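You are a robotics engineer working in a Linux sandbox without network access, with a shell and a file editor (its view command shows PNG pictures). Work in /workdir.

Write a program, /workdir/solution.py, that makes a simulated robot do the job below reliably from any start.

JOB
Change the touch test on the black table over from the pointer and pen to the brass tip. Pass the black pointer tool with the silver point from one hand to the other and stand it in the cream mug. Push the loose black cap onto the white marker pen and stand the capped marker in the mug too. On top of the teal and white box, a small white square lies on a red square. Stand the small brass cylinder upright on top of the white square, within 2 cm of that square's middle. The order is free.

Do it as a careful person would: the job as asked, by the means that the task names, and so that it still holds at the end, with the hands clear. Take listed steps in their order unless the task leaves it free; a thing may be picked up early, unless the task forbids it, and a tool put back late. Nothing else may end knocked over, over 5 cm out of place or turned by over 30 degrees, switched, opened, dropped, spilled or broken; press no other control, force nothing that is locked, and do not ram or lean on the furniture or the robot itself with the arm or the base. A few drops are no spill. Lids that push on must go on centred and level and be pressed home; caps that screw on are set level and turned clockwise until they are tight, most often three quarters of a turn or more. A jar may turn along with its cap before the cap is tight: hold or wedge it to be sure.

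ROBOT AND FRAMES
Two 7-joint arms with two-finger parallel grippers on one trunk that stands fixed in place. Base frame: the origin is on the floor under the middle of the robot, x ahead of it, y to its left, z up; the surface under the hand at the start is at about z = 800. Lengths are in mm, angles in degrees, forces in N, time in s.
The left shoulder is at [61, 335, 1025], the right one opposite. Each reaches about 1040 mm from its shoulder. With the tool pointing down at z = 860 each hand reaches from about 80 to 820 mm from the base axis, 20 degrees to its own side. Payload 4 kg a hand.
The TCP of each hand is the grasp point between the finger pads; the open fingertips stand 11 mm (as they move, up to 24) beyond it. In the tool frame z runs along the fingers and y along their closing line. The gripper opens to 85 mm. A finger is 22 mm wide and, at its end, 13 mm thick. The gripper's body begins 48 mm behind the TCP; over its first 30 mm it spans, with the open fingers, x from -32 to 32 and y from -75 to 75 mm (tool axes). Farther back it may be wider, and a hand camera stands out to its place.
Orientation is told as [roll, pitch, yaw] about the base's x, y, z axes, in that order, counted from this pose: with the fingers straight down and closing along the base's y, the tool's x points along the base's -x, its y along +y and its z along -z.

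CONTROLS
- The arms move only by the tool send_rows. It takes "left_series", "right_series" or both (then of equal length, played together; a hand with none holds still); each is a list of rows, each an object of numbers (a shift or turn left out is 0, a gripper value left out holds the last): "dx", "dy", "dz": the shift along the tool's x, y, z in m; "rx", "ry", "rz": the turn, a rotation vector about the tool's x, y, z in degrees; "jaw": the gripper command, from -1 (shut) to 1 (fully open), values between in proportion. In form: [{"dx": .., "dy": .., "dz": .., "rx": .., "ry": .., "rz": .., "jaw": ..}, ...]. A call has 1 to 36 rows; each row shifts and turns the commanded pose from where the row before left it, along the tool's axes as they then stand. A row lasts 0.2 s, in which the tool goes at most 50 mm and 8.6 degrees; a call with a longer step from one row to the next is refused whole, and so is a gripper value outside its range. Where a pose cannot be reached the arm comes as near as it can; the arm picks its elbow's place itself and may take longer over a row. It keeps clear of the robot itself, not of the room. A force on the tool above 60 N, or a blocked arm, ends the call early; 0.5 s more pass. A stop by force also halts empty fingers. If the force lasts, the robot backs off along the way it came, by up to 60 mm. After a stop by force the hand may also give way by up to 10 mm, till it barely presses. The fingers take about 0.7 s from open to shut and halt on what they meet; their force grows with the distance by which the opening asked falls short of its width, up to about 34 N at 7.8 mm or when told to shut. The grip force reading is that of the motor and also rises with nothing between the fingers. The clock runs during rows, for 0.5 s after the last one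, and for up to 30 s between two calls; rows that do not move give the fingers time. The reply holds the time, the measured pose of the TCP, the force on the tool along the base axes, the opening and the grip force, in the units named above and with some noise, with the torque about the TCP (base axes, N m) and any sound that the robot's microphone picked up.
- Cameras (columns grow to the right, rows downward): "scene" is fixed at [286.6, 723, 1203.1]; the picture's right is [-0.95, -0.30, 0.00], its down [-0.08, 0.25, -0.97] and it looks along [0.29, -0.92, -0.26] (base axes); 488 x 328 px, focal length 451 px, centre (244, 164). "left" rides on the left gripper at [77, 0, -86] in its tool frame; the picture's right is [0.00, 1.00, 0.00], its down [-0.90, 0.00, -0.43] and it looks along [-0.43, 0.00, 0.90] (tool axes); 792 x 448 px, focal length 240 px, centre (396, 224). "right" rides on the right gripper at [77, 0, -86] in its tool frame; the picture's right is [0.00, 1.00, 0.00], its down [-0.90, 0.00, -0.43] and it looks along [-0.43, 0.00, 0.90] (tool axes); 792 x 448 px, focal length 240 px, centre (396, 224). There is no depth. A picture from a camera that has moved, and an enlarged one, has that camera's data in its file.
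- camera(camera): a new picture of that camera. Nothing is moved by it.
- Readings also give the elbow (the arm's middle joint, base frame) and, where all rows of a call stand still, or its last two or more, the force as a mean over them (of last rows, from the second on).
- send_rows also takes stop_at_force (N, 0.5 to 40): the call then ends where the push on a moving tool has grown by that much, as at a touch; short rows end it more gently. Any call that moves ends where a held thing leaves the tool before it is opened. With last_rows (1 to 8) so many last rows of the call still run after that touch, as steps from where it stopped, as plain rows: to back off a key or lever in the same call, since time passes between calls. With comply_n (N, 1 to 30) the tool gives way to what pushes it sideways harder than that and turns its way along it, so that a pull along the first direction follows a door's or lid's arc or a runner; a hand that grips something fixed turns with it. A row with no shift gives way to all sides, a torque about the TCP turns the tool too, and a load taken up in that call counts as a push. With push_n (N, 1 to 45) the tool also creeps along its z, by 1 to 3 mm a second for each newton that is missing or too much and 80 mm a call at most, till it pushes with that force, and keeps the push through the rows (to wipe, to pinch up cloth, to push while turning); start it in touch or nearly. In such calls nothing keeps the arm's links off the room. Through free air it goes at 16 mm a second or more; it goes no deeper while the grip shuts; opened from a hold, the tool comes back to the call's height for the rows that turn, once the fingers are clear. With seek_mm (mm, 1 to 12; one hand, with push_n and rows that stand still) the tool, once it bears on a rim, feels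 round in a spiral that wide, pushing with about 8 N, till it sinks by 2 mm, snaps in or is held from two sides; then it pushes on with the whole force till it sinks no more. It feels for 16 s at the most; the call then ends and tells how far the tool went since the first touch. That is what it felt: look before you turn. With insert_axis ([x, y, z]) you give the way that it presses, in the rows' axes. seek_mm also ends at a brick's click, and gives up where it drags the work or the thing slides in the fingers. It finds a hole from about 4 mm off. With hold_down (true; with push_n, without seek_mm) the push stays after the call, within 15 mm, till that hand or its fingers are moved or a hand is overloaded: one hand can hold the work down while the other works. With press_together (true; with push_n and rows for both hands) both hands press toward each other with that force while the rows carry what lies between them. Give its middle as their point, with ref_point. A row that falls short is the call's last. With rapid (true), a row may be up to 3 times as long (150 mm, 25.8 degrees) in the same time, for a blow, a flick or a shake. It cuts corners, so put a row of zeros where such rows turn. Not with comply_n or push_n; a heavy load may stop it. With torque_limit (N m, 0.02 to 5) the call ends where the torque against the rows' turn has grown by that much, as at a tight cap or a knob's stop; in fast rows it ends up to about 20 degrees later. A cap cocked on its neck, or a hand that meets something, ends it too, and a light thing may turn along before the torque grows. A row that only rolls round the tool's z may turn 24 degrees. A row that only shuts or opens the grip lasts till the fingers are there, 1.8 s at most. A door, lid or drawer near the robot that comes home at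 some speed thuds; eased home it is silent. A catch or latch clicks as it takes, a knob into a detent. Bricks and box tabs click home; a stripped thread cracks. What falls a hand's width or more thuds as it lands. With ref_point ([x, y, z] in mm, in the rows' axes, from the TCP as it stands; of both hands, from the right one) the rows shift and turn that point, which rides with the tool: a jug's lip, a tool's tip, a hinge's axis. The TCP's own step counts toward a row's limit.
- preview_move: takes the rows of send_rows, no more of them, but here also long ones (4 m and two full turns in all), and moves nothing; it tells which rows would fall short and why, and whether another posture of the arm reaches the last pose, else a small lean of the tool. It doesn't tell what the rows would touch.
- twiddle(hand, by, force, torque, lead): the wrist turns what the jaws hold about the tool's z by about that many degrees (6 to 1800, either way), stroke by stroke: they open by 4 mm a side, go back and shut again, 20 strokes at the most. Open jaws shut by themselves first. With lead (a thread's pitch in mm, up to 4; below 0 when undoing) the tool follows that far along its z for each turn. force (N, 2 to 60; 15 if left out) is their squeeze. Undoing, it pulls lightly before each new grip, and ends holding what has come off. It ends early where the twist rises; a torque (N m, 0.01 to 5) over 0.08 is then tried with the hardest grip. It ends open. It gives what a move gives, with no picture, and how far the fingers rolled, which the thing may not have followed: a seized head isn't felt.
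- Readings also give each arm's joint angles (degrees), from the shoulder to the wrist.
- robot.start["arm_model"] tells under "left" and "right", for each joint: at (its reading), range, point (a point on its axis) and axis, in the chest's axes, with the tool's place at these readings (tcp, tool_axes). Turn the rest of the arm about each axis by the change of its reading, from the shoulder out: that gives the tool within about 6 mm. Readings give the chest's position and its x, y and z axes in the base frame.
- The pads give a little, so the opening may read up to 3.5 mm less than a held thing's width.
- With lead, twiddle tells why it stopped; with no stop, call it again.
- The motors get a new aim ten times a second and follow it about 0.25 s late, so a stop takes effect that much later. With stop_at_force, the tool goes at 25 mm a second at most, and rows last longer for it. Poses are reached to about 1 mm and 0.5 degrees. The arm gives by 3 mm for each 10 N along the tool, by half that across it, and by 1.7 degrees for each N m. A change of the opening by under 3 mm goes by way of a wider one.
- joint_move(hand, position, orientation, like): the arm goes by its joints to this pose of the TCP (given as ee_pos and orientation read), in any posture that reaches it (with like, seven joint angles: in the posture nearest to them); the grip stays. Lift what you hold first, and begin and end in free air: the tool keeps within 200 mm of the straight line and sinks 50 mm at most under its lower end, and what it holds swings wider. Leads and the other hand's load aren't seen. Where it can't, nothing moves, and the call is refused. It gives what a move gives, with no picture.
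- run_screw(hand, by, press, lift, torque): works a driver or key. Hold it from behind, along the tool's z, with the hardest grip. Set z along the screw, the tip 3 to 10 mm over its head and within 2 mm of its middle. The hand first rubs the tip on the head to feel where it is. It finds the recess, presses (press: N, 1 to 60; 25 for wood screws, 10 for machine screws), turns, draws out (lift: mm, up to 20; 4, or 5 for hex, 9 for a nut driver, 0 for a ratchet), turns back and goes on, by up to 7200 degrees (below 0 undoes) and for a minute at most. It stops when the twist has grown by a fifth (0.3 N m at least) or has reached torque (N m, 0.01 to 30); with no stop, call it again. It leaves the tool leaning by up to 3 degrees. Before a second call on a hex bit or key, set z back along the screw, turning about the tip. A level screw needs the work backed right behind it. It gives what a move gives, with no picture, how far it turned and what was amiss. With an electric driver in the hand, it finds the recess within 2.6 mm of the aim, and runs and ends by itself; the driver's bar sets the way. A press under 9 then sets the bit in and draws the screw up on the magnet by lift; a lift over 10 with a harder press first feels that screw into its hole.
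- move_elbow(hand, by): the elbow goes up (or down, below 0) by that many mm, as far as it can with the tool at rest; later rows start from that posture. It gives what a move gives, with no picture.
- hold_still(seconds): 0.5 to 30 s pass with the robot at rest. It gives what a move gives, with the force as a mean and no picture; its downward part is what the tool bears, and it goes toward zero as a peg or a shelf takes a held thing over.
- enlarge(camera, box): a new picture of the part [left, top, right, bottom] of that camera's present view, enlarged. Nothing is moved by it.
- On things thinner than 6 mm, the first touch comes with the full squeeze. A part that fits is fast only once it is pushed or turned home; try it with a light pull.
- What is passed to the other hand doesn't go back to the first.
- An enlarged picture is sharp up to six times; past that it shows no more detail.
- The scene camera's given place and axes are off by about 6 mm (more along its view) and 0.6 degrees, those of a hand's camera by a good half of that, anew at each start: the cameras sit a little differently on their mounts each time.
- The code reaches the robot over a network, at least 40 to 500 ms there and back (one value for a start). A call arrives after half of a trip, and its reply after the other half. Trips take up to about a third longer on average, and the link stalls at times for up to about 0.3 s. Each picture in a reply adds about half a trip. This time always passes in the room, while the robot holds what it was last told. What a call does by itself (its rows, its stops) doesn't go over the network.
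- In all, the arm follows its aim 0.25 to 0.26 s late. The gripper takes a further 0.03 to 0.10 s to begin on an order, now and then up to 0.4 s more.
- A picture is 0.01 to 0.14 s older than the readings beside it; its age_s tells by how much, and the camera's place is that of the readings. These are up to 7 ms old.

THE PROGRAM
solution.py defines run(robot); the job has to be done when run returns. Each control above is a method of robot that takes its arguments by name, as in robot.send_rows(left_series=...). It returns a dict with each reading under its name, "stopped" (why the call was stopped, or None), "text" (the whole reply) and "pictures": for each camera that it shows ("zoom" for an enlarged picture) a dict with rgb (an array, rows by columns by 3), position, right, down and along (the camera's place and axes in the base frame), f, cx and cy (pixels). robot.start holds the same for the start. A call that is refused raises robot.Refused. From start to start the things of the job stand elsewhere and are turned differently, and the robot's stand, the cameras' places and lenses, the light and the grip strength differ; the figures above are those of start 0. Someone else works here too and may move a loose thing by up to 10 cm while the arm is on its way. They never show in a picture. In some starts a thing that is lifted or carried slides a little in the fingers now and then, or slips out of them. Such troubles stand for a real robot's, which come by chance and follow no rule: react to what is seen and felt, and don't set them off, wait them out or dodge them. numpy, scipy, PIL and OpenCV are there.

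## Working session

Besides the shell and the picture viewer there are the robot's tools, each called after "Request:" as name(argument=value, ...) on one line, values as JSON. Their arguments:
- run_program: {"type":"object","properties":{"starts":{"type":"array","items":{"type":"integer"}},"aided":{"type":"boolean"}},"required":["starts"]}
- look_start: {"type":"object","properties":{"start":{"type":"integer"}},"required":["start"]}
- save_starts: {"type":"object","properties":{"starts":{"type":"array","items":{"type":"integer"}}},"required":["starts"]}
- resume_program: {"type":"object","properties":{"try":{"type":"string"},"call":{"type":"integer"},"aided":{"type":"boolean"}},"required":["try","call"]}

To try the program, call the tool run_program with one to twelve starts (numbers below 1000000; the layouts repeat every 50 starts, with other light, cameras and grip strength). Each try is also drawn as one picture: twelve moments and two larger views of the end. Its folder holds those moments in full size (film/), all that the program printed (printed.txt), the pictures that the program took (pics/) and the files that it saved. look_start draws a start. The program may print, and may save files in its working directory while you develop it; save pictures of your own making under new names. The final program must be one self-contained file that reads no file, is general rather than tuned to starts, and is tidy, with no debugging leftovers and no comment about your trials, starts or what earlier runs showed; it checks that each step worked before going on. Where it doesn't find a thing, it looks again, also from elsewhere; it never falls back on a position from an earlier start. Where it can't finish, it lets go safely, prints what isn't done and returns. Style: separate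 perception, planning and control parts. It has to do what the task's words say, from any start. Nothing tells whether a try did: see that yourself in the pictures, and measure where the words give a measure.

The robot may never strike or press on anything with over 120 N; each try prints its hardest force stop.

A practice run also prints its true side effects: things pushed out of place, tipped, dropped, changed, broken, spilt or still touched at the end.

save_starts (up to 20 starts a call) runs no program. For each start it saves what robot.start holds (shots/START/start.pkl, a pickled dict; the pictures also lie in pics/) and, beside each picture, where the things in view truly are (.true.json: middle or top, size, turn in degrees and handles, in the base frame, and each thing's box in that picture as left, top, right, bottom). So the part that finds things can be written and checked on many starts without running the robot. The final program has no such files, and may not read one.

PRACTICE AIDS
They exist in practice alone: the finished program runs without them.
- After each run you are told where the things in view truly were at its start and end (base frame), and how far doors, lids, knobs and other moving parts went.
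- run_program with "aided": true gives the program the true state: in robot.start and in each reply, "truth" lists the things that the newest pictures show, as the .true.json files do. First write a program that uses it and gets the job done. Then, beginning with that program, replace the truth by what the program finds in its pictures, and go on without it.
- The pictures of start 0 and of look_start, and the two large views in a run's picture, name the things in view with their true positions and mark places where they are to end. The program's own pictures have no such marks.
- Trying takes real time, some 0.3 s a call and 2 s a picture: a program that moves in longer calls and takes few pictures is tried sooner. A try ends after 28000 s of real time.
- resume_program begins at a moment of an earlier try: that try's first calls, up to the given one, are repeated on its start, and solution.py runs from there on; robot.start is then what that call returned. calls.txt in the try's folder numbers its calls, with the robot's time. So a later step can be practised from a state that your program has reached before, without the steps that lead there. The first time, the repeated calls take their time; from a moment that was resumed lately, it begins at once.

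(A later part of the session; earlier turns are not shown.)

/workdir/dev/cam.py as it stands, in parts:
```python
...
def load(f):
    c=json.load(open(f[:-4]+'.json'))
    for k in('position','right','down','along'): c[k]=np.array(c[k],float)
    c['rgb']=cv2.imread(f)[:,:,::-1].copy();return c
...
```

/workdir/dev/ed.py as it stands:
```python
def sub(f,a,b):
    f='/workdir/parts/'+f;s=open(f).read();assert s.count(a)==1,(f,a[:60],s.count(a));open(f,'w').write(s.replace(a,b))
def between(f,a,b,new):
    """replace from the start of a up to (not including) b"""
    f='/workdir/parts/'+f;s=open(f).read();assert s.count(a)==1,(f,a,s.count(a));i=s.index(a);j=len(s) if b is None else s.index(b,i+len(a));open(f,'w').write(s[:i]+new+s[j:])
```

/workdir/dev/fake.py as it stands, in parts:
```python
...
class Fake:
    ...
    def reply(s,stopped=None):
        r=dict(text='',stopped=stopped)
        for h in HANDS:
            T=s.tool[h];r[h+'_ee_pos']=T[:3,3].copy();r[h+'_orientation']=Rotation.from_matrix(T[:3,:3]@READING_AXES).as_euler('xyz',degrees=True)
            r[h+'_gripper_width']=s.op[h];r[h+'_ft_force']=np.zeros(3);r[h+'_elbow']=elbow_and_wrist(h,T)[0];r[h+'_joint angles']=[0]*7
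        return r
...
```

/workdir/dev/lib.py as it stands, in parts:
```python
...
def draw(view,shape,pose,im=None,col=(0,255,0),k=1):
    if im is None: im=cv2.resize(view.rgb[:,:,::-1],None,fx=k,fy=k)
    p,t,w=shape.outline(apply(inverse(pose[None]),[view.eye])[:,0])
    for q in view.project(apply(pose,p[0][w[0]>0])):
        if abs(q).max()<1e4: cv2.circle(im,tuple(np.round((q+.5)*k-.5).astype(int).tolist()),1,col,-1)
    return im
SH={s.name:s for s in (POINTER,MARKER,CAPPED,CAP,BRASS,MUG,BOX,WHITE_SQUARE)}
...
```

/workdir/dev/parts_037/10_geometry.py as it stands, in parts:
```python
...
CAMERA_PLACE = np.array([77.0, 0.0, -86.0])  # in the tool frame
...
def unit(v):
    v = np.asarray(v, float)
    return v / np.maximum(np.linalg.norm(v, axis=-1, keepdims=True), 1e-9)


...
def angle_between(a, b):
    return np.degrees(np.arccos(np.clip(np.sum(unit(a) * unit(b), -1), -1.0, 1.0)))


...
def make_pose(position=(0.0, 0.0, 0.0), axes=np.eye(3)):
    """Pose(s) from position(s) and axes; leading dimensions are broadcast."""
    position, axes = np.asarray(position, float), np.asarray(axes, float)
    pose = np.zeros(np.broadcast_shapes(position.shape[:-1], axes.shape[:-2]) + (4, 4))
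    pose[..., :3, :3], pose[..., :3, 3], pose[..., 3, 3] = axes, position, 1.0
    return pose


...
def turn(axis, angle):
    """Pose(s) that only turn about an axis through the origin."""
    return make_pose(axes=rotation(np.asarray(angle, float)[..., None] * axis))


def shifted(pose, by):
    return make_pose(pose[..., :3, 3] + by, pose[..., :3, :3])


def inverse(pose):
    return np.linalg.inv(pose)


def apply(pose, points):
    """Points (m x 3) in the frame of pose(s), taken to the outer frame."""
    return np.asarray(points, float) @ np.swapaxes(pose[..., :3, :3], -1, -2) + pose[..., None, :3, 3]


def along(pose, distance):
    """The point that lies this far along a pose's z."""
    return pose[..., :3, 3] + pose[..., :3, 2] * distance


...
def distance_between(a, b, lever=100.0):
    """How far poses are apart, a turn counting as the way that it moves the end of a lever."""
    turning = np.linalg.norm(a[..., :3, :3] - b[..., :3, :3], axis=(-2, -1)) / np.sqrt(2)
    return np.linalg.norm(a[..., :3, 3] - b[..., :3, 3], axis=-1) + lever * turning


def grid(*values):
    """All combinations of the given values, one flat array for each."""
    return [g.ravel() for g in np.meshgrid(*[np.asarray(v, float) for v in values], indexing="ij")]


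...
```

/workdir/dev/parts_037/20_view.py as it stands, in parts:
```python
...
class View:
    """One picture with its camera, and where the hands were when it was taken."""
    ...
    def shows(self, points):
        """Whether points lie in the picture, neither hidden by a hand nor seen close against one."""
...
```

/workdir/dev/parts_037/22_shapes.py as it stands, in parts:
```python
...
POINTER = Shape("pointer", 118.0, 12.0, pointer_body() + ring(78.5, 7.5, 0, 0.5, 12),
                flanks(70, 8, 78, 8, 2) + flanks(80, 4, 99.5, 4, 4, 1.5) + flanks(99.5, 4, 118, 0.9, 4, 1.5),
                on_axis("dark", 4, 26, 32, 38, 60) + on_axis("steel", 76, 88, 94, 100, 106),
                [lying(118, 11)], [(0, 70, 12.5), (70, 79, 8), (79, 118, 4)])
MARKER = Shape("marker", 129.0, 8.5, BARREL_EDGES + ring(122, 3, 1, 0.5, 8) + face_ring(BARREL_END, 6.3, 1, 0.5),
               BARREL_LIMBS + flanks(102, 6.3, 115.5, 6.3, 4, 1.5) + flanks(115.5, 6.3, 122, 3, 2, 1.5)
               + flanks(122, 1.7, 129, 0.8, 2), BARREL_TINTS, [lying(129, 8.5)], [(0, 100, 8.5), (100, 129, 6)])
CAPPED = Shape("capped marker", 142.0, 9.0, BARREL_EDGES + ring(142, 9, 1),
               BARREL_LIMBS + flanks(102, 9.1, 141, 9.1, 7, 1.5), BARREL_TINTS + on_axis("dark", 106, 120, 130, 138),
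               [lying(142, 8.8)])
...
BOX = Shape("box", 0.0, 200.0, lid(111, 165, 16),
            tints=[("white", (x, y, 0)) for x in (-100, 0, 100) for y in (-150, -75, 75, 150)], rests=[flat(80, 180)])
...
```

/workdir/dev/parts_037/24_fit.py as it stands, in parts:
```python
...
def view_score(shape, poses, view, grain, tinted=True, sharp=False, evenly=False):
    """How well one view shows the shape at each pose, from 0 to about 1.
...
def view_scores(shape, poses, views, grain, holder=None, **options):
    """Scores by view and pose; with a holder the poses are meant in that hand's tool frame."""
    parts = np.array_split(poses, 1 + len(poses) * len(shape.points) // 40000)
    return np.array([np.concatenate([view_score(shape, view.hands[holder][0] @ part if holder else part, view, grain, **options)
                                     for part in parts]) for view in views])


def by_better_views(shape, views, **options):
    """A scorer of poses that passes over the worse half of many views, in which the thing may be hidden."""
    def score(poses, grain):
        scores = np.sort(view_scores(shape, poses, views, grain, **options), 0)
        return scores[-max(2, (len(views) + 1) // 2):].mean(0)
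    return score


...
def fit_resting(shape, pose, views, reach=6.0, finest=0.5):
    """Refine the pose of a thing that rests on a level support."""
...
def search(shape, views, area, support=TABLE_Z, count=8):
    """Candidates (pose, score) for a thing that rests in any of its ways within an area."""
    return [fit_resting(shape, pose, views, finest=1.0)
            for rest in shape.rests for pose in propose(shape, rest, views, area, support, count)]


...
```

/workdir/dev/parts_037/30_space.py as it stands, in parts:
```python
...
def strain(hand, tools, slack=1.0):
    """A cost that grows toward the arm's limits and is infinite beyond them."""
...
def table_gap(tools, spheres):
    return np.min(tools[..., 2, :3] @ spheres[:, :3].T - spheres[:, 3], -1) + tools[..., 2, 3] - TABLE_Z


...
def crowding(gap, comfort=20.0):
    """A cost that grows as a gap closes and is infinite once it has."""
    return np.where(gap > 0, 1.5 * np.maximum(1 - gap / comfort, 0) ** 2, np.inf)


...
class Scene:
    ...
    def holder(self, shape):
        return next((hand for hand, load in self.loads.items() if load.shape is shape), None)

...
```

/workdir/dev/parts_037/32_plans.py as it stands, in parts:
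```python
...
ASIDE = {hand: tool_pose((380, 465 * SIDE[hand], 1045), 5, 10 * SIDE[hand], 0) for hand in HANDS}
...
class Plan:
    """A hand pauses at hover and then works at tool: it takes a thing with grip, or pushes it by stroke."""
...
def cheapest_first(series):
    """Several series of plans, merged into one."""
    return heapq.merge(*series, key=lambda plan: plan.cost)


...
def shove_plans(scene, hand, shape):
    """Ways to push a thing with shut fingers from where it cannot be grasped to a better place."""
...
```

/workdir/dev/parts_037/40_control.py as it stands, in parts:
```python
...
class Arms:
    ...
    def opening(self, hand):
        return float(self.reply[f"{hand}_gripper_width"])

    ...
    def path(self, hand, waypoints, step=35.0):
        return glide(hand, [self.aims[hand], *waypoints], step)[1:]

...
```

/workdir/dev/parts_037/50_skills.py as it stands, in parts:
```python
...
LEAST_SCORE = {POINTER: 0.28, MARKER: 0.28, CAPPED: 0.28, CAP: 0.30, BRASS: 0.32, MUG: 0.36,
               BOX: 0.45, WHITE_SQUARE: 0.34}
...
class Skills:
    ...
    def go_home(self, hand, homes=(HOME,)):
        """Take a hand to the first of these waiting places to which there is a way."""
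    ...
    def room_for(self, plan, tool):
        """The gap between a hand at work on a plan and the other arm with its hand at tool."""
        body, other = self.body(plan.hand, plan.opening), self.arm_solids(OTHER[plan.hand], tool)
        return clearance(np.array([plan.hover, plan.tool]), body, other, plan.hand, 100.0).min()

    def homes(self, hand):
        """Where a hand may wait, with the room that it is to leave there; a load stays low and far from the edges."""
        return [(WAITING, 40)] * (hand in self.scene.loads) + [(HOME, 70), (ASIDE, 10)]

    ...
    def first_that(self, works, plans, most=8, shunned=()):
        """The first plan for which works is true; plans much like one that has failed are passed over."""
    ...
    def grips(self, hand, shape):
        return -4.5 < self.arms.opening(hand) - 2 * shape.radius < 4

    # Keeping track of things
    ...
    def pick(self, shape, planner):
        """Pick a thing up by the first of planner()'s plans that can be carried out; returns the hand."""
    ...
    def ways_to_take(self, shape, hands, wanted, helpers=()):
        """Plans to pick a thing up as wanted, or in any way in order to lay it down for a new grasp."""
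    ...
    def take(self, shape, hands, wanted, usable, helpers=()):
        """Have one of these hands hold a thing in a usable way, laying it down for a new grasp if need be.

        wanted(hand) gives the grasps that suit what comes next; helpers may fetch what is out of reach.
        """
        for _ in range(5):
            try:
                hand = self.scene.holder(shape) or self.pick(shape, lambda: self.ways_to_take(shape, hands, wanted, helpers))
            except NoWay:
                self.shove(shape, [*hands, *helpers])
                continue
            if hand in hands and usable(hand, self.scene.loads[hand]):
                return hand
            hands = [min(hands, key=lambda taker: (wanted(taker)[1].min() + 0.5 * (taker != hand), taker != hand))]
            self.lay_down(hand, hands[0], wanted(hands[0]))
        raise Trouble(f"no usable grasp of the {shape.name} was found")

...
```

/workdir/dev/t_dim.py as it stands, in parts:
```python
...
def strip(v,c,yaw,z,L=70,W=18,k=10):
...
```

View /workdir/runs/037_start117/film.png

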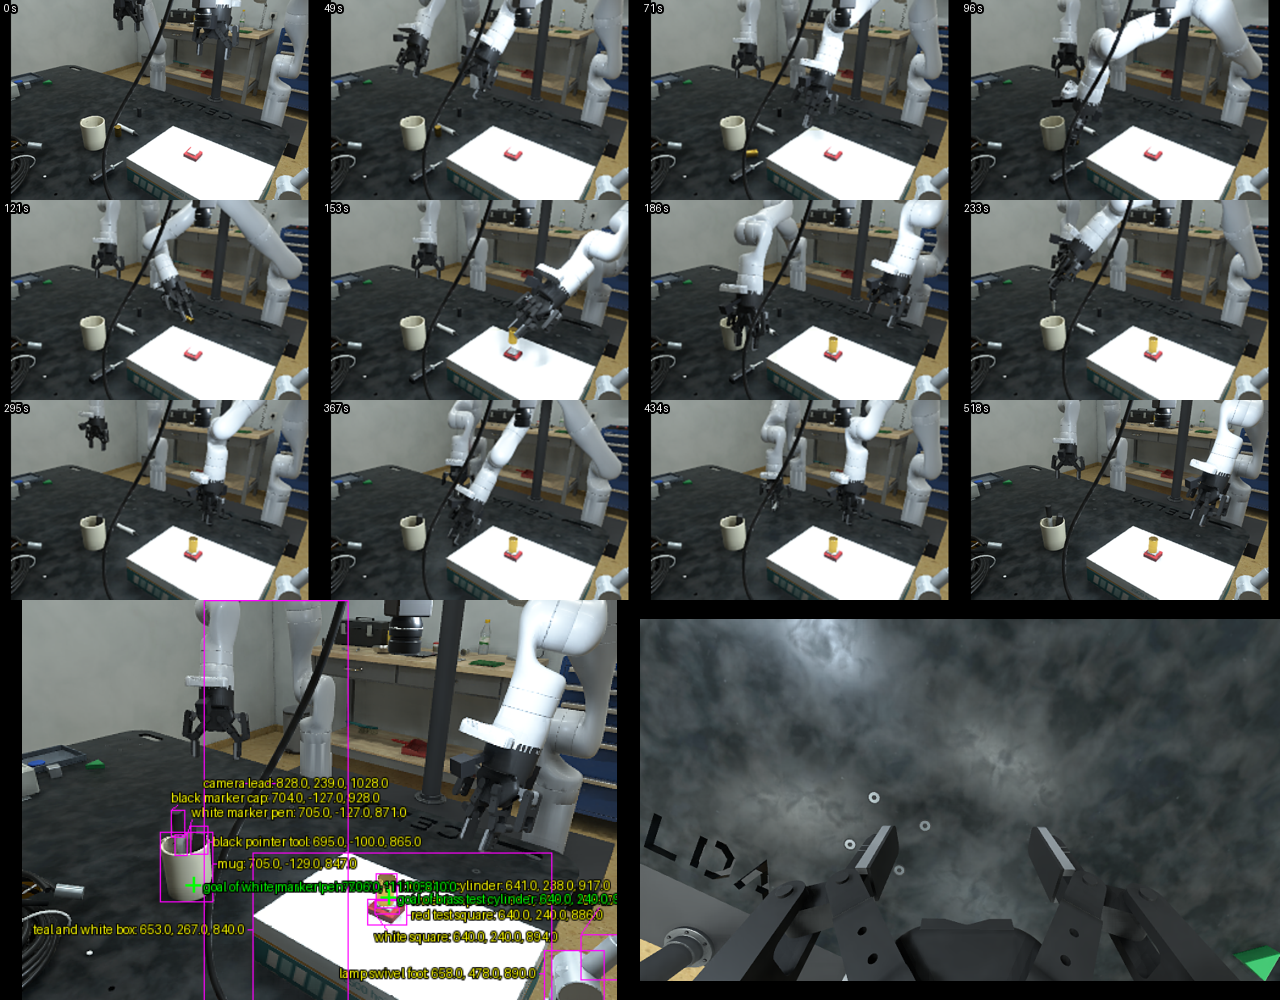

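```bash
cd /workdir; ls runs/037_start117/pics | grep png | tr '\n' ' '; cat dev/mont.py
```

```text
000_left.png 000_right.png 000_scene.png 002_left.png 003_right.png 007_left.png 008_right.png 011_left.png 012_right.png 013_zoom.png 020_left.png 021_zoom.png 022_zoom.png 039_left.png 040_zoom.png 043_left.png 044_zoom.png 061_left.png 062_zoom.png 065_left.png 066_zoom.png 080_left.png 081_zoom.png 085_left.png 086_zoom.png 098_left.png 099_right.png 100_zoom.png 101_zoom.png 102_zoom.png 103_zoom.png 117_left.png 118_zoom.png 124_right.png 125_zoom.png 126_zoom.png 131_right.png 140_left.png 141_right.png 142_zoom.png 143_zoom.png 158_left.png 159_right.png 160_zoom.png 161_zoom.png 162_zoom.png 163_zoom.png 169_right.png 176_right.png 177_zoom.png 181_right.png 182_zoom.png 188_left.png 189_zoom.png 202_right.png 203_zoom.png 208_right.png 217_left.png 218_right.png 219_zoom.png 220_zoom.png 221_zoom.png 222_zoom.png 225_left.png 226_right.png 227_zoom.png 228_zoom.png 229_zoom.png 230_zoom.png 239_left.png 240_right.png 241_zoom.png 242_zoom.png 243_zoom.png 244_zoom.png 253_left.png 254_right.png 255_zoom.png 256_zoom.png 257_zoom.png 258_zoom.png 268_left.png 274_right.png 275_zoom.png 285_left.png 286_zoom.png 289_left.png 290_zoom.png 293_left.png 294_zoom.png 306_right.png 307_zoom.png 312_right.png 320_left.png 321_right.png 322_zoom.png 323_zoom.png 324_zoom.png 325_zoom.png 350_left.png 351_right.png 352_zoom.png 353_zoom.png 354_zoom.png 355_zoom.png 359_right.png 367_right.png 368_zoom.png 371_right.png 372_zoom.png import sys,cv2,numpy as np
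def mont(files,cols,out,scale=1.0,label=True):
    ims=[cv2.imread(f) if isinstance(f,str) else f for f in files]
    h=max(i.shape[0] for i in ims);w=max(i.shape[1] for i in ims)
    rows=(len(ims)+cols-1)//cols
    M=np.zeros((rows*h,cols*w,3),np.uint8)
    for k,i in enumerate(ims):
        r,c=divmod(k,cols);M[r*h:r*h+i.shape[0],c*w:c*w+i.shape[1]]=i
        if label and isinstance(files[k],str): cv2.putText(M,files[k][-28:],(c*w+3,r*h+14),0,0.45,(0,255,255),1)
    if scale!=1: M=cv2.resize(M,None,fx=scale,fy=scale,interpolation=cv2.INTER_AREA if scale<1 else cv2.INTER_CUBIC)
    cv2.imwrite(out,M)
if __name__=='__main__':
    mont(sys.argv[4:],int(sys.argv[2]),sys.argv[1],float(sys.argv[3]))
```

```bash
cd /workdir/runs/037_start117/pics; python3 ../../../dev/mont.py ../../../dev/o.png 4 0.5 219_zoom.png 220_zoom.png 221_zoom.png 222_zoom.png 227_zoom.png 228_zoom.png 229_zoom.png 230_zoom.png 241_zoom.png 242_zoom.png 243_zoom.png 244_zoom.png 255_zoom.png 256_zoom.png 257_zoom.png 258_zoom.png 322_zoom.png 323_zoom.png 324_zoom.png 325_zoom.png
```

```text
(no output)
```

View /workdir/dev/o.png

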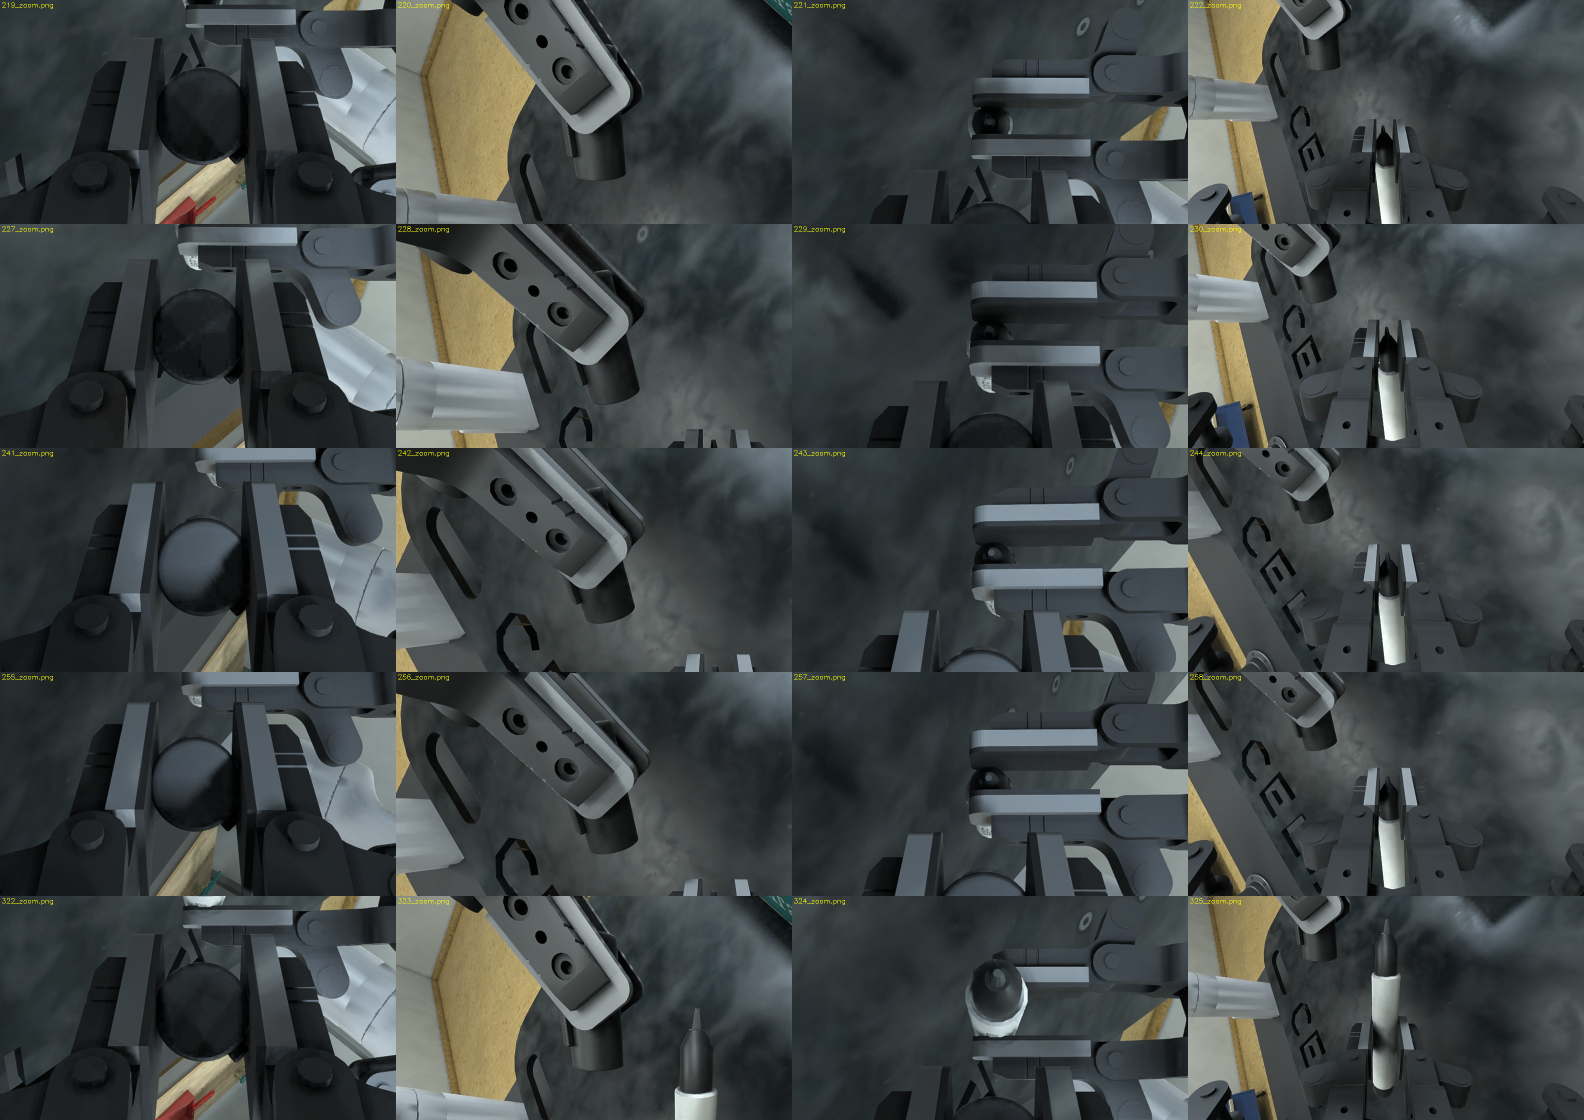

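```bash
cd /workdir/dev; cat ../runs/037_start117/pics/208_right.json | head -c 900; echo; cat > t_s1.py <<'E'
from lib import *
import json
def vw(f,hand,op):
    j=json.load(open(f+'.json'));j['rgb']=cv2.imread(f+'.png')[:,:,::-1]
    cam=make_pose(j['position'],np.column_stack([j['right'],j['down'],j['along']]))
    mount=make_pose(CAMERA_PLACE,np.column_stack([[0,1,0],unit([-.9,0,-.43]),unit([-.43,0,.9])]))
    tool=cam@inverse(mount)
    return View(j,hand,{hand:(tool,op)}),tool
v,tool=vw('/workdir/runs/037_start117/pics/208_right','right',15)
grip=make_pose((-58,0,17.5))@turn(Y,90)
pose=tool@grip
slides=np.arange(-100.,101)
poses=np.concatenate([shifted(pose, by * pose[:3, 1]) @ make_pose(np.outer(slides, Z)) for by in (-1, 0, 1)])
s=view_scores(MARKER,poses,[v],0.7)[0].reshape(3,-1).max(0)
print(np.c_[slides,s][::6].T)
im=draw(v,MARKER,pose,k=2,col=(0,0,255));im=draw(v,MARKER,pose@make_pose(slides[s.argmax()]*Z),im,k=2)
a=cv2.resize(cv2.imread('/workdir/runs/037_start117/pics/202_right.png'),None,fx=2,fy=2)
cv2.imwrite('o.png',np.hstack([a[:,400:1200],im[:,400:1200]]))
E
python3 t_s1.py
```

```text
{"position": [573.4, -14.4, 913.9], "right": [0.9997, -0.0253, 0.0067], "down": [-0.0257, -0.9035, 0.4277], "along": [-0.0048, -0.4278, -0.9039], "f": 240.0, "cx": 396.0, "cy": 224.0, "age_s": 0.029}
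[[-100.    -94.    -88.    -82.    -76.    -70.    -64.    -58.    -52.    -46.    -40.    -34.    -28.    -22.    -16.    -10.     -4.      2.      8.     14.     20.     26.     32.     38.
    44.     50.     56.     62.     68.     74.     80.     86.     92.     98.  ]
 [   0.03    0.03    0.02    0.05    0.04    0.09    0.02    0.14    0.02    0.02    0.02   -0.      0.01    0.01   -0.      0.01   -0.      0.03    0.04   -0.      0.      0.01    0.01    0.01
     0.      0.     -0.     -0.01    0.      0.      0.01   -0.      0.      0.  ]]
```

View /workdir/dev/o.png

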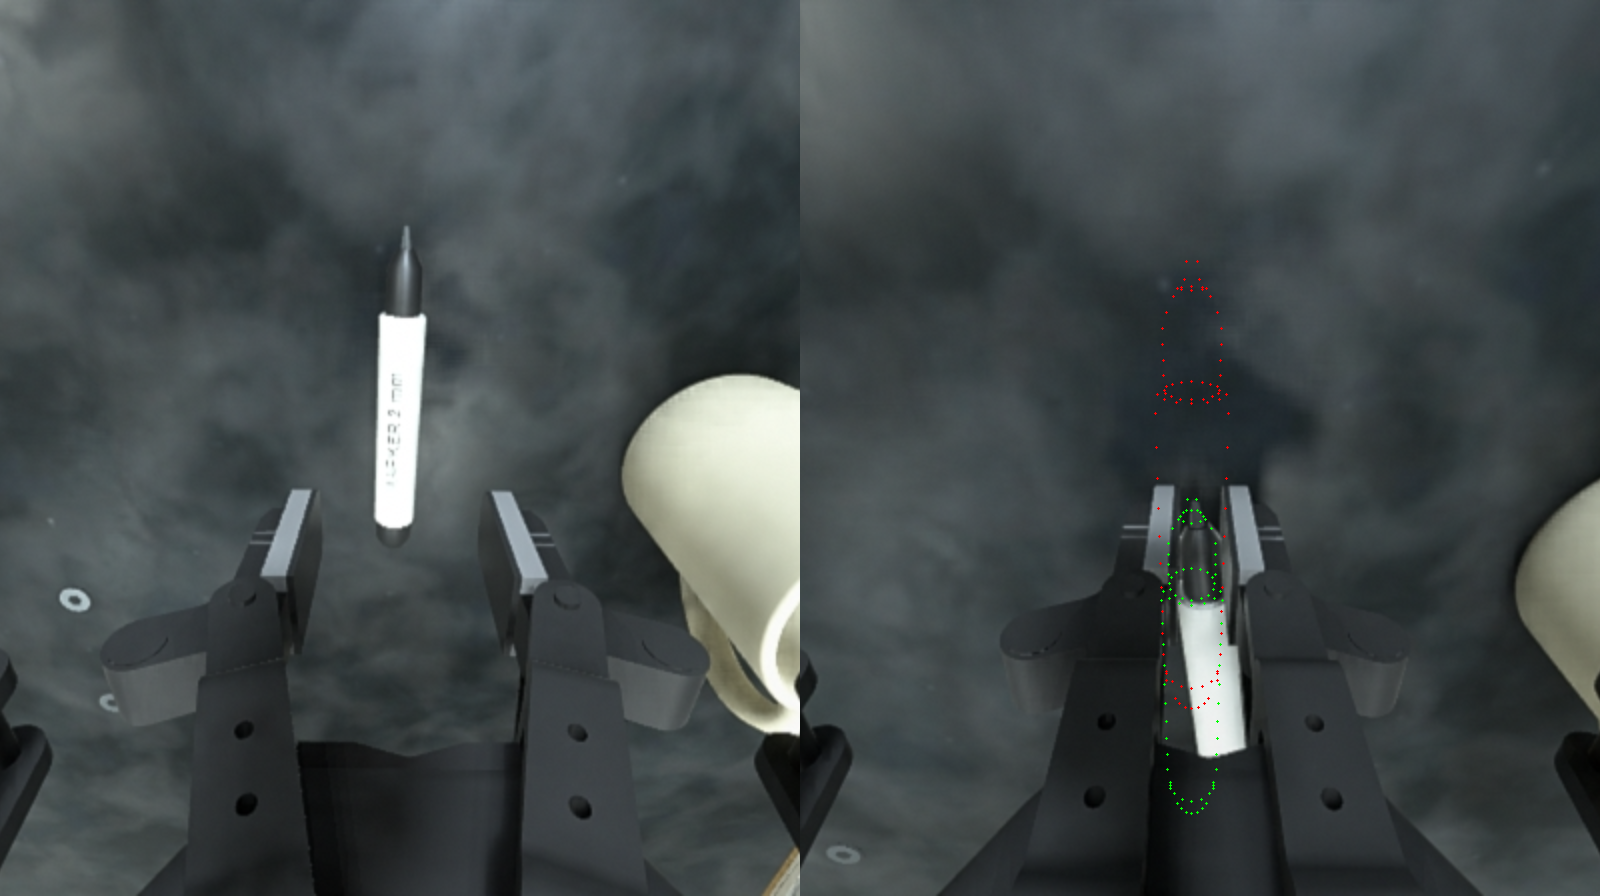

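```bash
cd /workdir/dev; cat > t_s2.py <<'E'
from lib import *
import json,re,os
mount=make_pose(CAMERA_PLACE,np.column_stack([[0,1,0],unit([-.9,0,-.43]),unit([-.43,0,.9])]))
R=[]
for L in sorted(glob.glob('/workdir/runs/0[23]*/log.txt')):
    d=os.path.dirname(L);lines=open(L).read().splitlines();shape=None;plan=None;picks=[]
    for l in lines:
        m=re.search(r'\] pick (.*)',l)
        if m: shape=SH.get(m.group(1).strip());plan=None
        m=re.search(r'plan \S+ ([lr])\[.*?\] tilt .* o\[(.*)\] ax(\S+)',l)
        if m and shape in (MARKER,POINTER,CAPPED): plan=(m.group(1),np.array(m.group(2).split(),float),float(m.group(3)))
        m=re.search(r'send 2  ([lr])\[(.*?)\] .* w (\S+) (\S+) F',l)
        if m and plan and m.group(1)==plan[0] and float(m.group(4))>15 and float(m.group(3))>5:
            picks.append((shape,plan,np.array(m.group(2).split(),float),float(m.group(3))));plan=None
    for shape,(h,o,ax),p,w in picks:
        hand='left' if h=='l' else 'right'
        for f in sorted(glob.glob(d+f'/pics/*_{hand}.json')):
            j=json.load(open(f));cam=make_pose(j['position'],np.column_stack([j['right'],j['down'],j['along']]));tool=cam@inverse(mount)
            if np.linalg.norm(tool[:3,3]-p)<3:
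                j['rgb']=cv2.imread(f[:-5]+'.png')[:,:,::-1];v=View(j,hand,{hand:(tool,w)})
                best=None
                for roll in (0,90,180,270) if shape is POINTER else (0,):
                    pose=tool@make_pose(o)@turn(Y,ax)@turn(Z,roll)
                    slides=np.arange(-14.,15)
                    poses=np.concatenate([shifted(pose, by * tool[:3, 1]) @ make_pose(np.outer(slides, Z)) for by in (-1, 0, 1)])
                    s=view_scores(shape,poses,[v],0.7)[0].max()
                    best=s if best is None else min(best,s)
                share=v.shows(apply(pose,np.outer(np.arange(0,shape.length,2),Z))).mean()
                R.append((shape.name,round(float(best),2),round(share,2),w,ax,f[14:-5]));break
for nm in ('marker','pointer','capped marker'):
    A=sorted(r for r in R if r[0]==nm);print(nm,len(A),[r[1] for r in A])
    for r in A[:8]: print('  ',r)
E
python3 t_s2.py
```

```text
marker 45 [0.12, 0.13, 0.14, 0.16, 0.19, 0.2, 0.23, 0.23, 0.24, 0.25, 0.25, 0.25, 0.25, 0.25, 0.28, 0.28, 0.29, 0.29, 0.3, 0.31, 0.31, 0.31, 0.32, 0.32, 0.33, 0.33, 0.35, 0.35, 0.35, 0.35, 0.35, 0.36, 0.36, 0.37, 0.37, 0.38, 0.38, 0.39, 0.4, 0.42, 0.42, 0.43, 0.43, 0.44, 0.44]
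   ('marker', 0.12, np.float64(0.43), 17.0, -110.0, '035_start78/pics/186_right')
   ('marker', 0.13, np.float64(1.0), 16.5, 105.0, '035_start112/pics/141_right')
   ('marker', 0.14, np.float64(1.0), 16.7, 105.0, '033_start62/pics/239_left')
   ('marker', 0.16, np.float64(0.86), 16.8, 90.0, '034_start1/pics/136_right')
   ('marker', 0.19, np.float64(1.0), 16.9, 90.0, '026_start29/pics/166_right')
   ('marker', 0.2, np.float64(0.86), 16.4, 90.0, '033_start73/pics/111_right')
   ('marker', 0.23, np.float64(0.86), 16.7, 90.0, '036_start101/pics/173_right')
   ('marker', 0.23, np.float64(0.86), 16.9, 90.0, '036_start116/pics/199_right')
pointer 54 [0.05, 0.13, 0.13, 0.16, 0.16, 0.18, 0.19, 0.21, 0.21, 0.21, 0.21, 0.21, 0.23, 0.24, 0.24, 0.24, 0.24, 0.24, 0.25, 0.25, 0.26, 0.26, 0.26, 0.26, 0.26, 0.26, 0.28, 0.29, 0.29, 0.29, 0.3, 0.31, 0.32, 0.32, 0.35, 0.37, 0.37, 0.38, 0.4, 0.41, 0.42, 0.45, 0.45, 0.49, 0.53, 0.53, 0.55, 0.55, 0.57, 0.58, 0.58, 0.58, 0.59, 0.6]
   ('pointer', 0.05, np.float64(1.0), 24.9, -70.0, '035_start112/pics/027_right')
   ('pointer', 0.13, np.float64(1.0), 22.3, -60.0, '035_start78/pics/124_left')
   ('pointer', 0.13, np.float64(1.0), 24.0, -60.0, '026_start29/pics/074_left')
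   ('pointer', 0.16, np.float64(0.88), 24.9, -80.0, '036_start100/pics/064_right')
   ('pointer', 0.16, np.float64(1.0), 23.9, -50.0, '033_start56/pics/075_left')
   ('pointer', 0.18, np.float64(0.75), 23.9, -120.0, '035_start60/pics/029_left')
   ('pointer', 0.19, np.float64(0.75), 24.0, -90.0, '036_start100/pics/083_right')
   ('pointer', 0.21, np.float64(0.75), 23.9, -130.0, '024_start27/pics/031_right')
capped marker 52 [0.13, 0.13, 0.15, 0.15, 0.15, 0.15, 0.15, 0.15, 0.15, 0.15, 0.15, 0.15, 0.15, 0.15, 0.15, 0.15, 0.15, 0.15, 0.15, 0.15, 0.15, 0.15, 0.15, 0.18, 0.18, 0.19, 0.19, 0.19, 0.19, 0.19, 0.19, 0.19, 0.19, 0.19, 0.19, 0.19, 0.19, 0.19, 0.21, 0.23, 0.24, 0.26, 0.26, 0.26, 0.26, 0.26, 0.28, 0.28, 0.28, 0.28, 0.31, 0.34]
   ('capped marker', 0.13, np.float64(1.0), 19.5, 120.0, '024_start25/pics/533_left')
   ('capped marker', 0.13, np.float64(1.0), 20.5, 120.0, '024_start25/pics/251_left')
   ('capped marker', 0.15, np.float64(1.0), 18.2, 120.0, '024_start25/pics/1006_left')
   ('capped marker', 0.15, np.float64(1.0), 18.4, 120.0, '024_start25/pics/1006_left')
   ('capped marker', 0.15, np.float64(1.0), 18.4, 130.0, '036_start113/pics/196_right')
   ('capped marker', 0.15, np.float64(1.0), 18.5, 120.0, '024_start25/pics/1006_left')
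   ('capped marker', 0.15, np.float64(1.0), 18.5, 120.0, '024_start25/pics/1006_left')
   ('capped marker', 0.15, np.float64(1.0), 20.1, 120.0, '024_start25/pics/1006_left')
```

```bash
cd /workdir/dev; python3 - <<'E'
import glob,re,collections
W=collections.defaultdict(list)
for L in sorted(glob.glob('/workdir/runs/0*/log.txt')):
    shape=None
    for l in open(L):
        m=re.search(r'\] pick (.*)',l)
        if m: shape=m.group(1).strip()
        if 'take_over_pointer' in l or 'lay_down' in l: shape=None
        m=re.search(r'send 2  ([lr])\[(.*?)\] .* w (\S+) (\S+) F',l)
        if m and shape and float(m.group(4))>15 and float(m.group(3))>3: W[shape].append(float(m.group(3)));shape=None
for k,v in W.items(): v=sorted(v);print(k,len(v),v[:6],v[-4:])
E
cd ..; awk '{ if (length($0)>124) print FILENAME": "FNR": "$0 }' parts/*.py
```

```text
brass cylinder 102 [24.2, 24.3, 24.4, 24.4, 24.4, 24.5] [25.1, 25.2, 25.2, 25.3]
marker 84 [12.2, 15.0, 16.1, 16.1, 16.2, 16.2] [17.1, 17.1, 17.4, 20.7]
pointer 89 [22.0, 22.3, 23.7, 23.7, 23.7, 23.8] [25.5, 25.6, 25.7, 26.7]
cap 106 [17.7, 17.8, 17.9, 17.9, 17.9, 17.9] [20.5, 20.9, 21.0, 23.8]
capped marker 56 [16.8, 18.2, 18.2, 18.2, 18.3, 18.3] [20.9, 21.0, 21.1, 21.1]
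parts/24_fit.py: 42:         return np.sum(part * shown * fits, -1) / np.maximum(np.sum(part * shown, -1), 0.6 * np.sum(part * weights, -1) + 1e-6)
parts/24_fit.py: 60:     return np.array([np.concatenate([view_score(shape, view.hands[holder][0] @ part if holder else part, view, grain, **options)
parts/32_plans.py: 231:     tilt, azimuth, twist, standoff = grid(np.arange(5, 66, 12), np.arange(-180, 180, 20), np.arange(-135, 136, 22.5), (22, 42))
parts/32_plans.py: 390:         yield Plan(holder, cost, tool, tool, partner=Plan(partner, cost, hover, meet, opening, inverse(meet) @ tool @ load.grip))
parts/40_control.py: 148:         return view is self.latest.get(view.hand) and distance_between(view.hands[view.hand][0], self.arms.tool(view.hand)) < 1
parts/50_skills.py: 89:         self.go_home(other, [home for home, room in self.homes(other) if self.room_for(plan, home[other]) > room] or [ASIDE])
parts/50_skills.py: 95:             if all(other.hand != plan.hand or distance_between(other.tool, plan.tool) > 25 for other in [*shunned, *failed]):
parts/50_skills.py: 129:             if self.arms.opening(hand) < 2 * load.shape.radius - 5.5 or "left the tool" in str(self.arms.reply.get("stopped")):
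parts/50_skills.py: 408:                 hand = self.scene.holder(shape) or self.pick(shape, lambda: self.ways_to_take(shape, hands, wanted, helpers))
```

```bash
cd /workdir; awk '{ if (length($0)>120) print FILENAME": "FNR": "$0 }' parts/*.py
```

```text
parts/22_shapes.py: 86:         self.tints = {name: np.array([p for t, p in tints if t == name], float) for name in sorted({t for t, _ in tints})}
parts/24_fit.py: 4:     """Edge direction (as cosine and sine of twice its angle) times a saturating strength; sharp leaves out soft shading."""
parts/24_fit.py: 42:         return np.sum(part * shown * fits, -1) / np.maximum(np.sum(part * shown, -1), 0.6 * np.sum(part * weights, -1) + 1e-6)
parts/24_fit.py: 60:     return np.array([np.concatenate([view_score(shape, view.hands[holder][0] @ part if holder else part, view, grain, **options)
parts/24_fit.py: 180:     black = np.array([spot for spot in apply(pose, shape.tints["dark"]) if spot[2] > mug[2, 3] - 15] or [along(pose, top)])
parts/24_fit.py: 205:         return fft.irfft2(spectra[channel] * fft.rfft2(kernel, size), size)[2 * half:len(points), 2 * half:len(points[0])]
parts/32_plans.py: 179:     costs = (costs + (skew / 30) ** 2 + 0.4 * (spare < 10) + 12 * tools[:, 2, 1] ** 2 + distance_between(hovers, now) / 1500
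parts/32_plans.py: 231:     tilt, azimuth, twist, standoff = grid(np.arange(5, 66, 12), np.arange(-180, 180, 20), np.arange(-135, 136, 22.5), (22, 42))
parts/32_plans.py: 390:         yield Plan(holder, cost, tool, tool, partner=Plan(partner, cost, hover, meet, opening, inverse(meet) @ tool @ load.grip))
parts/32_plans.py: 430:              + crowding(table_gap(tools, spheres) - 30, 40) + (np.maximum(angle_between(-Z, sights) - slant, 0) / 12) ** 2)
parts/40_control.py: 148:         return view is self.latest.get(view.hand) and distance_between(view.hands[view.hand][0], self.arms.tool(view.hand)) < 1
parts/50_skills.py: 23:     x, y = grid(*[np.linspace(low, high, 2 * count + 1)[1::2] for low, high, count in zip(area[::2], area[1::2], counts)])
parts/50_skills.py: 89:         self.go_home(other, [home for home, room in self.homes(other) if self.room_for(plan, home[other]) > room] or [ASIDE])
parts/50_skills.py: 95:             if all(other.hand != plan.hand or distance_between(other.tool, plan.tool) > 25 for other in [*shunned, *failed]):
parts/50_skills.py: 129:             if self.arms.opening(hand) < 2 * load.shape.radius - 5.5 or "left the tool" in str(self.arms.reply.get("stopped")):
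parts/50_skills.py: 169:                 if fit_resting(other, pose, views, 3.0, 1.0)[1] - LEAST_SCORE[other] > fit[1] - LEAST_SCORE[shape] - 0.1:
parts/50_skills.py: 177:             return [(pose @ turn(Z, 180 * (pose[0, 0] < 0)), score) for pose, score in search(BOX, views, area, count=3)]
parts/50_skills.py: 311:         plan = self.first_that(self.approach_alone, cheapest_first(shove_plans(self.scene, hand, shape) for hand in hands))
parts/50_skills.py: 408:                 hand = self.scene.holder(shape) or self.pick(shape, lambda: self.ways_to_take(shape, hands, wanted, helpers))
```

```bash
cd /workdir/dev; cat > e1.py <<'E'
from ed import *
sub('50_skills.py','''        return -4.5 < self.arms.opening(hand) - 2 * shape.radius < 4
''','''        """Whether the opening fits the thing's body, rather than its neck or nothing."""
        return 1.6 * shape.radius < self.arms.opening(hand) < 2 * shape.radius + 4
''')
sub('22_shapes.py','''        self.tints = {name: np.array([p for t, p in tints if t == name], float) for name in sorted({t for t, _ in tints})}
''','''        self.tints = {tint: np.array([p for t, p in tints if t == tint], float) for tint in sorted(dict(tints))}
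''')
sub('24_fit.py','''    """Edge direction (as cosine and sine of twice its angle) times a saturating strength; sharp leaves out soft shading."""
''','''    """Edge direction (cosine and sine of twice its angle) times a saturating strength; sharp drops soft shading."""
''')
sub('24_fit.py','''        return np.sum(part * shown * fits, -1) / np.maximum(np.sum(part * shown, -1), 0.6 * np.sum(part * weights, -1) + 1e-6)
''','''        total = np.maximum(np.sum(part * shown, -1), 0.6 * np.sum(part * weights, -1) + 1e-6)
        return np.sum(part * shown * fits, -1) / total
''')
between('24_fit.py','''    parts = np.array_split(poses, 1 + len''','''

def by_better_views''','''    parts = np.array_split(poses, 1 + len(poses) * len(shape.points) // 40000)
    frames = [view.hands[holder][0] if holder else np.eye(4) for view in views]
    return np.array([np.concatenate([view_score(shape, frame @ part, view, grain, **options) for part in parts])
                     for view, frame in zip(views, frames)])
''')
sub('24_fit.py','''    black = np.array([spot for spot in apply(pose, shape.tints["dark"]) if spot[2] > mug[2, 3] - 15] or [along(pose, top)])
''','''    showing = [spot for spot in apply(pose, shape.tints["dark"]) if spot[2] > mug[2, 3] - 15]
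    black = np.array(showing or [along(pose, top)])
''')
sub('24_fit.py','''        return fft.irfft2(spectra[channel] * fft.rfft2(kernel, size), size)[2 * half:len(points), 2 * half:len(points[0])]
''','''        convolved = fft.irfft2(spectra[channel] * fft.rfft2(kernel, size), size)
        return convolved[2 * half:len(points), 2 * half:len(points[0])]
''')
sub('32_plans.py','''    costs = (costs + (skew / 30) ** 2 + 0.4 * (spare < 10) + 12 * tools[:, 2, 1] ** 2 + distance_between(hovers, now) / 1500
             + np.maximum(strain(hand, tools), strain(hand, hovers)))
''','''    costs = (costs + (skew / 30) ** 2 + 0.4 * (spare < 10) + 12 * tools[:, 2, 1] ** 2
             + distance_between(hovers, now) / 1500 + np.maximum(strain(hand, tools), strain(hand, hovers)))
''')
sub('32_plans.py','''grid(np.arange(5, 66, 12), np.arange(-180, 180, 20), np.arange(-135, 136, 22.5), (22, 42))
''','''grid(np.arange(5, 66, 12), np.arange(-180, 180, 20),
                                          np.arange(-135, 136, 22.5), (22, 42))
''')
sub('32_plans.py','''        yield Plan(holder, cost, tool, tool, partner=Plan(partner, cost, hover, meet, opening, inverse(meet) @ tool @ load.grip))
''','''        coming = Plan(partner, cost, hover, meet, opening, inverse(meet) @ tool @ load.grip)
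        yield Plan(holder, cost, tool, tool, partner=coming)
''')
sub('32_plans.py','''             + crowding(table_gap(tools, spheres) - 30, 40) + (np.maximum(angle_between(-Z, sights) - slant, 0) / 12) ** 2)
''','''             + crowding(table_gap(tools, spheres) - 30, 40)
             + (np.maximum(angle_between(-Z, sights) - slant, 0) / 12) ** 2)
''')
sub('40_control.py','''        return view is self.latest.get(view.hand) and distance_between(view.hands[view.hand][0], self.arms.tool(view.hand)) < 1
''','''        hand = view.hand
        return view is self.latest.get(hand) and distance_between(view.hands[hand][0], self.arms.tool(hand)) < 1
''')
sub('50_skills.py','''    x, y = grid(*[np.linspace(low, high, 2 * count + 1)[1::2] for low, high, count in zip(area[::2], area[1::2], counts)])
''','''    x, y = grid(*[np.linspace(low, high, 2 * n + 1)[1::2] for low, high, n in zip(area[::2], area[1::2], counts)])
''')
sub('50_skills.py','''        self.go_home(other, [home for home, room in self.homes(other) if self.room_for(plan, home[other]) > room] or [ASIDE])
''','''        roomy = [home for home, room in self.homes(other) if self.room_for(plan, home[other]) > room]
        self.go_home(other, roomy or [ASIDE])
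''')
sub('50_skills.py','''            if all(other.hand != plan.hand or distance_between(other.tool, plan.tool) > 25 for other in [*shunned, *failed]):
''','''            if all(bad.hand != plan.hand or distance_between(bad.tool, plan.tool) > 25 for bad in [*shunned, *failed]):
''')
sub('50_skills.py','''            if self.arms.opening(hand) < 2 * load.shape.radius - 5.5 or "left the tool" in str(self.arms.reply.get("stopped")):
''','''            reported = "left the tool" in str(self.arms.reply.get("stopped"))
            if reported or self.arms.opening(hand) < 2 * load.shape.radius - 5.5:
''')
sub('50_skills.py','''                if fit_resting(other, pose, views, 3.0, 1.0)[1] - LEAST_SCORE[other] > fit[1] - LEAST_SCORE[shape] - 0.1:
''','''                rival = fit_resting(other, pose, views, 3.0, 1.0)[1]
                if rival - LEAST_SCORE[other] > fit[1] - LEAST_SCORE[shape] - 0.1:
''')
sub('50_skills.py','''            return [(pose @ turn(Z, 180 * (pose[0, 0] < 0)), score) for pose, score in search(BOX, views, area, count=3)]
''','''            fits = search(BOX, views, area, count=3)
            return [(pose @ turn(Z, 180 * (pose[0, 0] < 0)), score) for pose, score in fits]
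''')
sub('50_skills.py','''        plan = self.first_that(self.approach_alone, cheapest_first(shove_plans(self.scene, hand, shape) for hand in hands))
''','''        plans = cheapest_first(shove_plans(self.scene, hand, shape) for hand in hands)
        plan = self.first_that(self.approach_alone, plans)
''')
sub('50_skills.py','''        for _ in range(5):
            try:
                hand = self.scene.holder(shape) or self.pick(shape, lambda: self.ways_to_take(shape, hands, wanted, helpers))
''','''        def planner():
            return self.ways_to_take(shape, hands, wanted, helpers)

        for _ in range(5):
            try:
                hand = self.scene.holder(shape) or self.pick(shape, planner)
''')
E
python3 e1.py; cd ..; awk '{ if (length($0)>120) print FILENAME": "FNR": "$0 }' parts/*.py; dev/build.sh final; cd dev; timeout 400 python3 fake.py 0.15 0.15 100 101 102 2>&1 | tail -8
```

```text
2376 solution.py
100 ok 88 53s gap -2 right50 ['drop brass  [731. 186.] box gap 0', 'drop brass  [726. 183.] box gap 0', 'move cap [ 571. -101.]'] 
101 ok 96 33s gap -1 right61 ['drop brass  [736.  45.] table gap 16', 'drop pointe [396.   9.] table gap 30'] 
102 ok 102 47s gap -4 right21 ['move cap [ 416. -208.]', 'drop pointe [719. -27.] table gap 45', 'drop pointe [708. -30.] table gap 30'] 
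```

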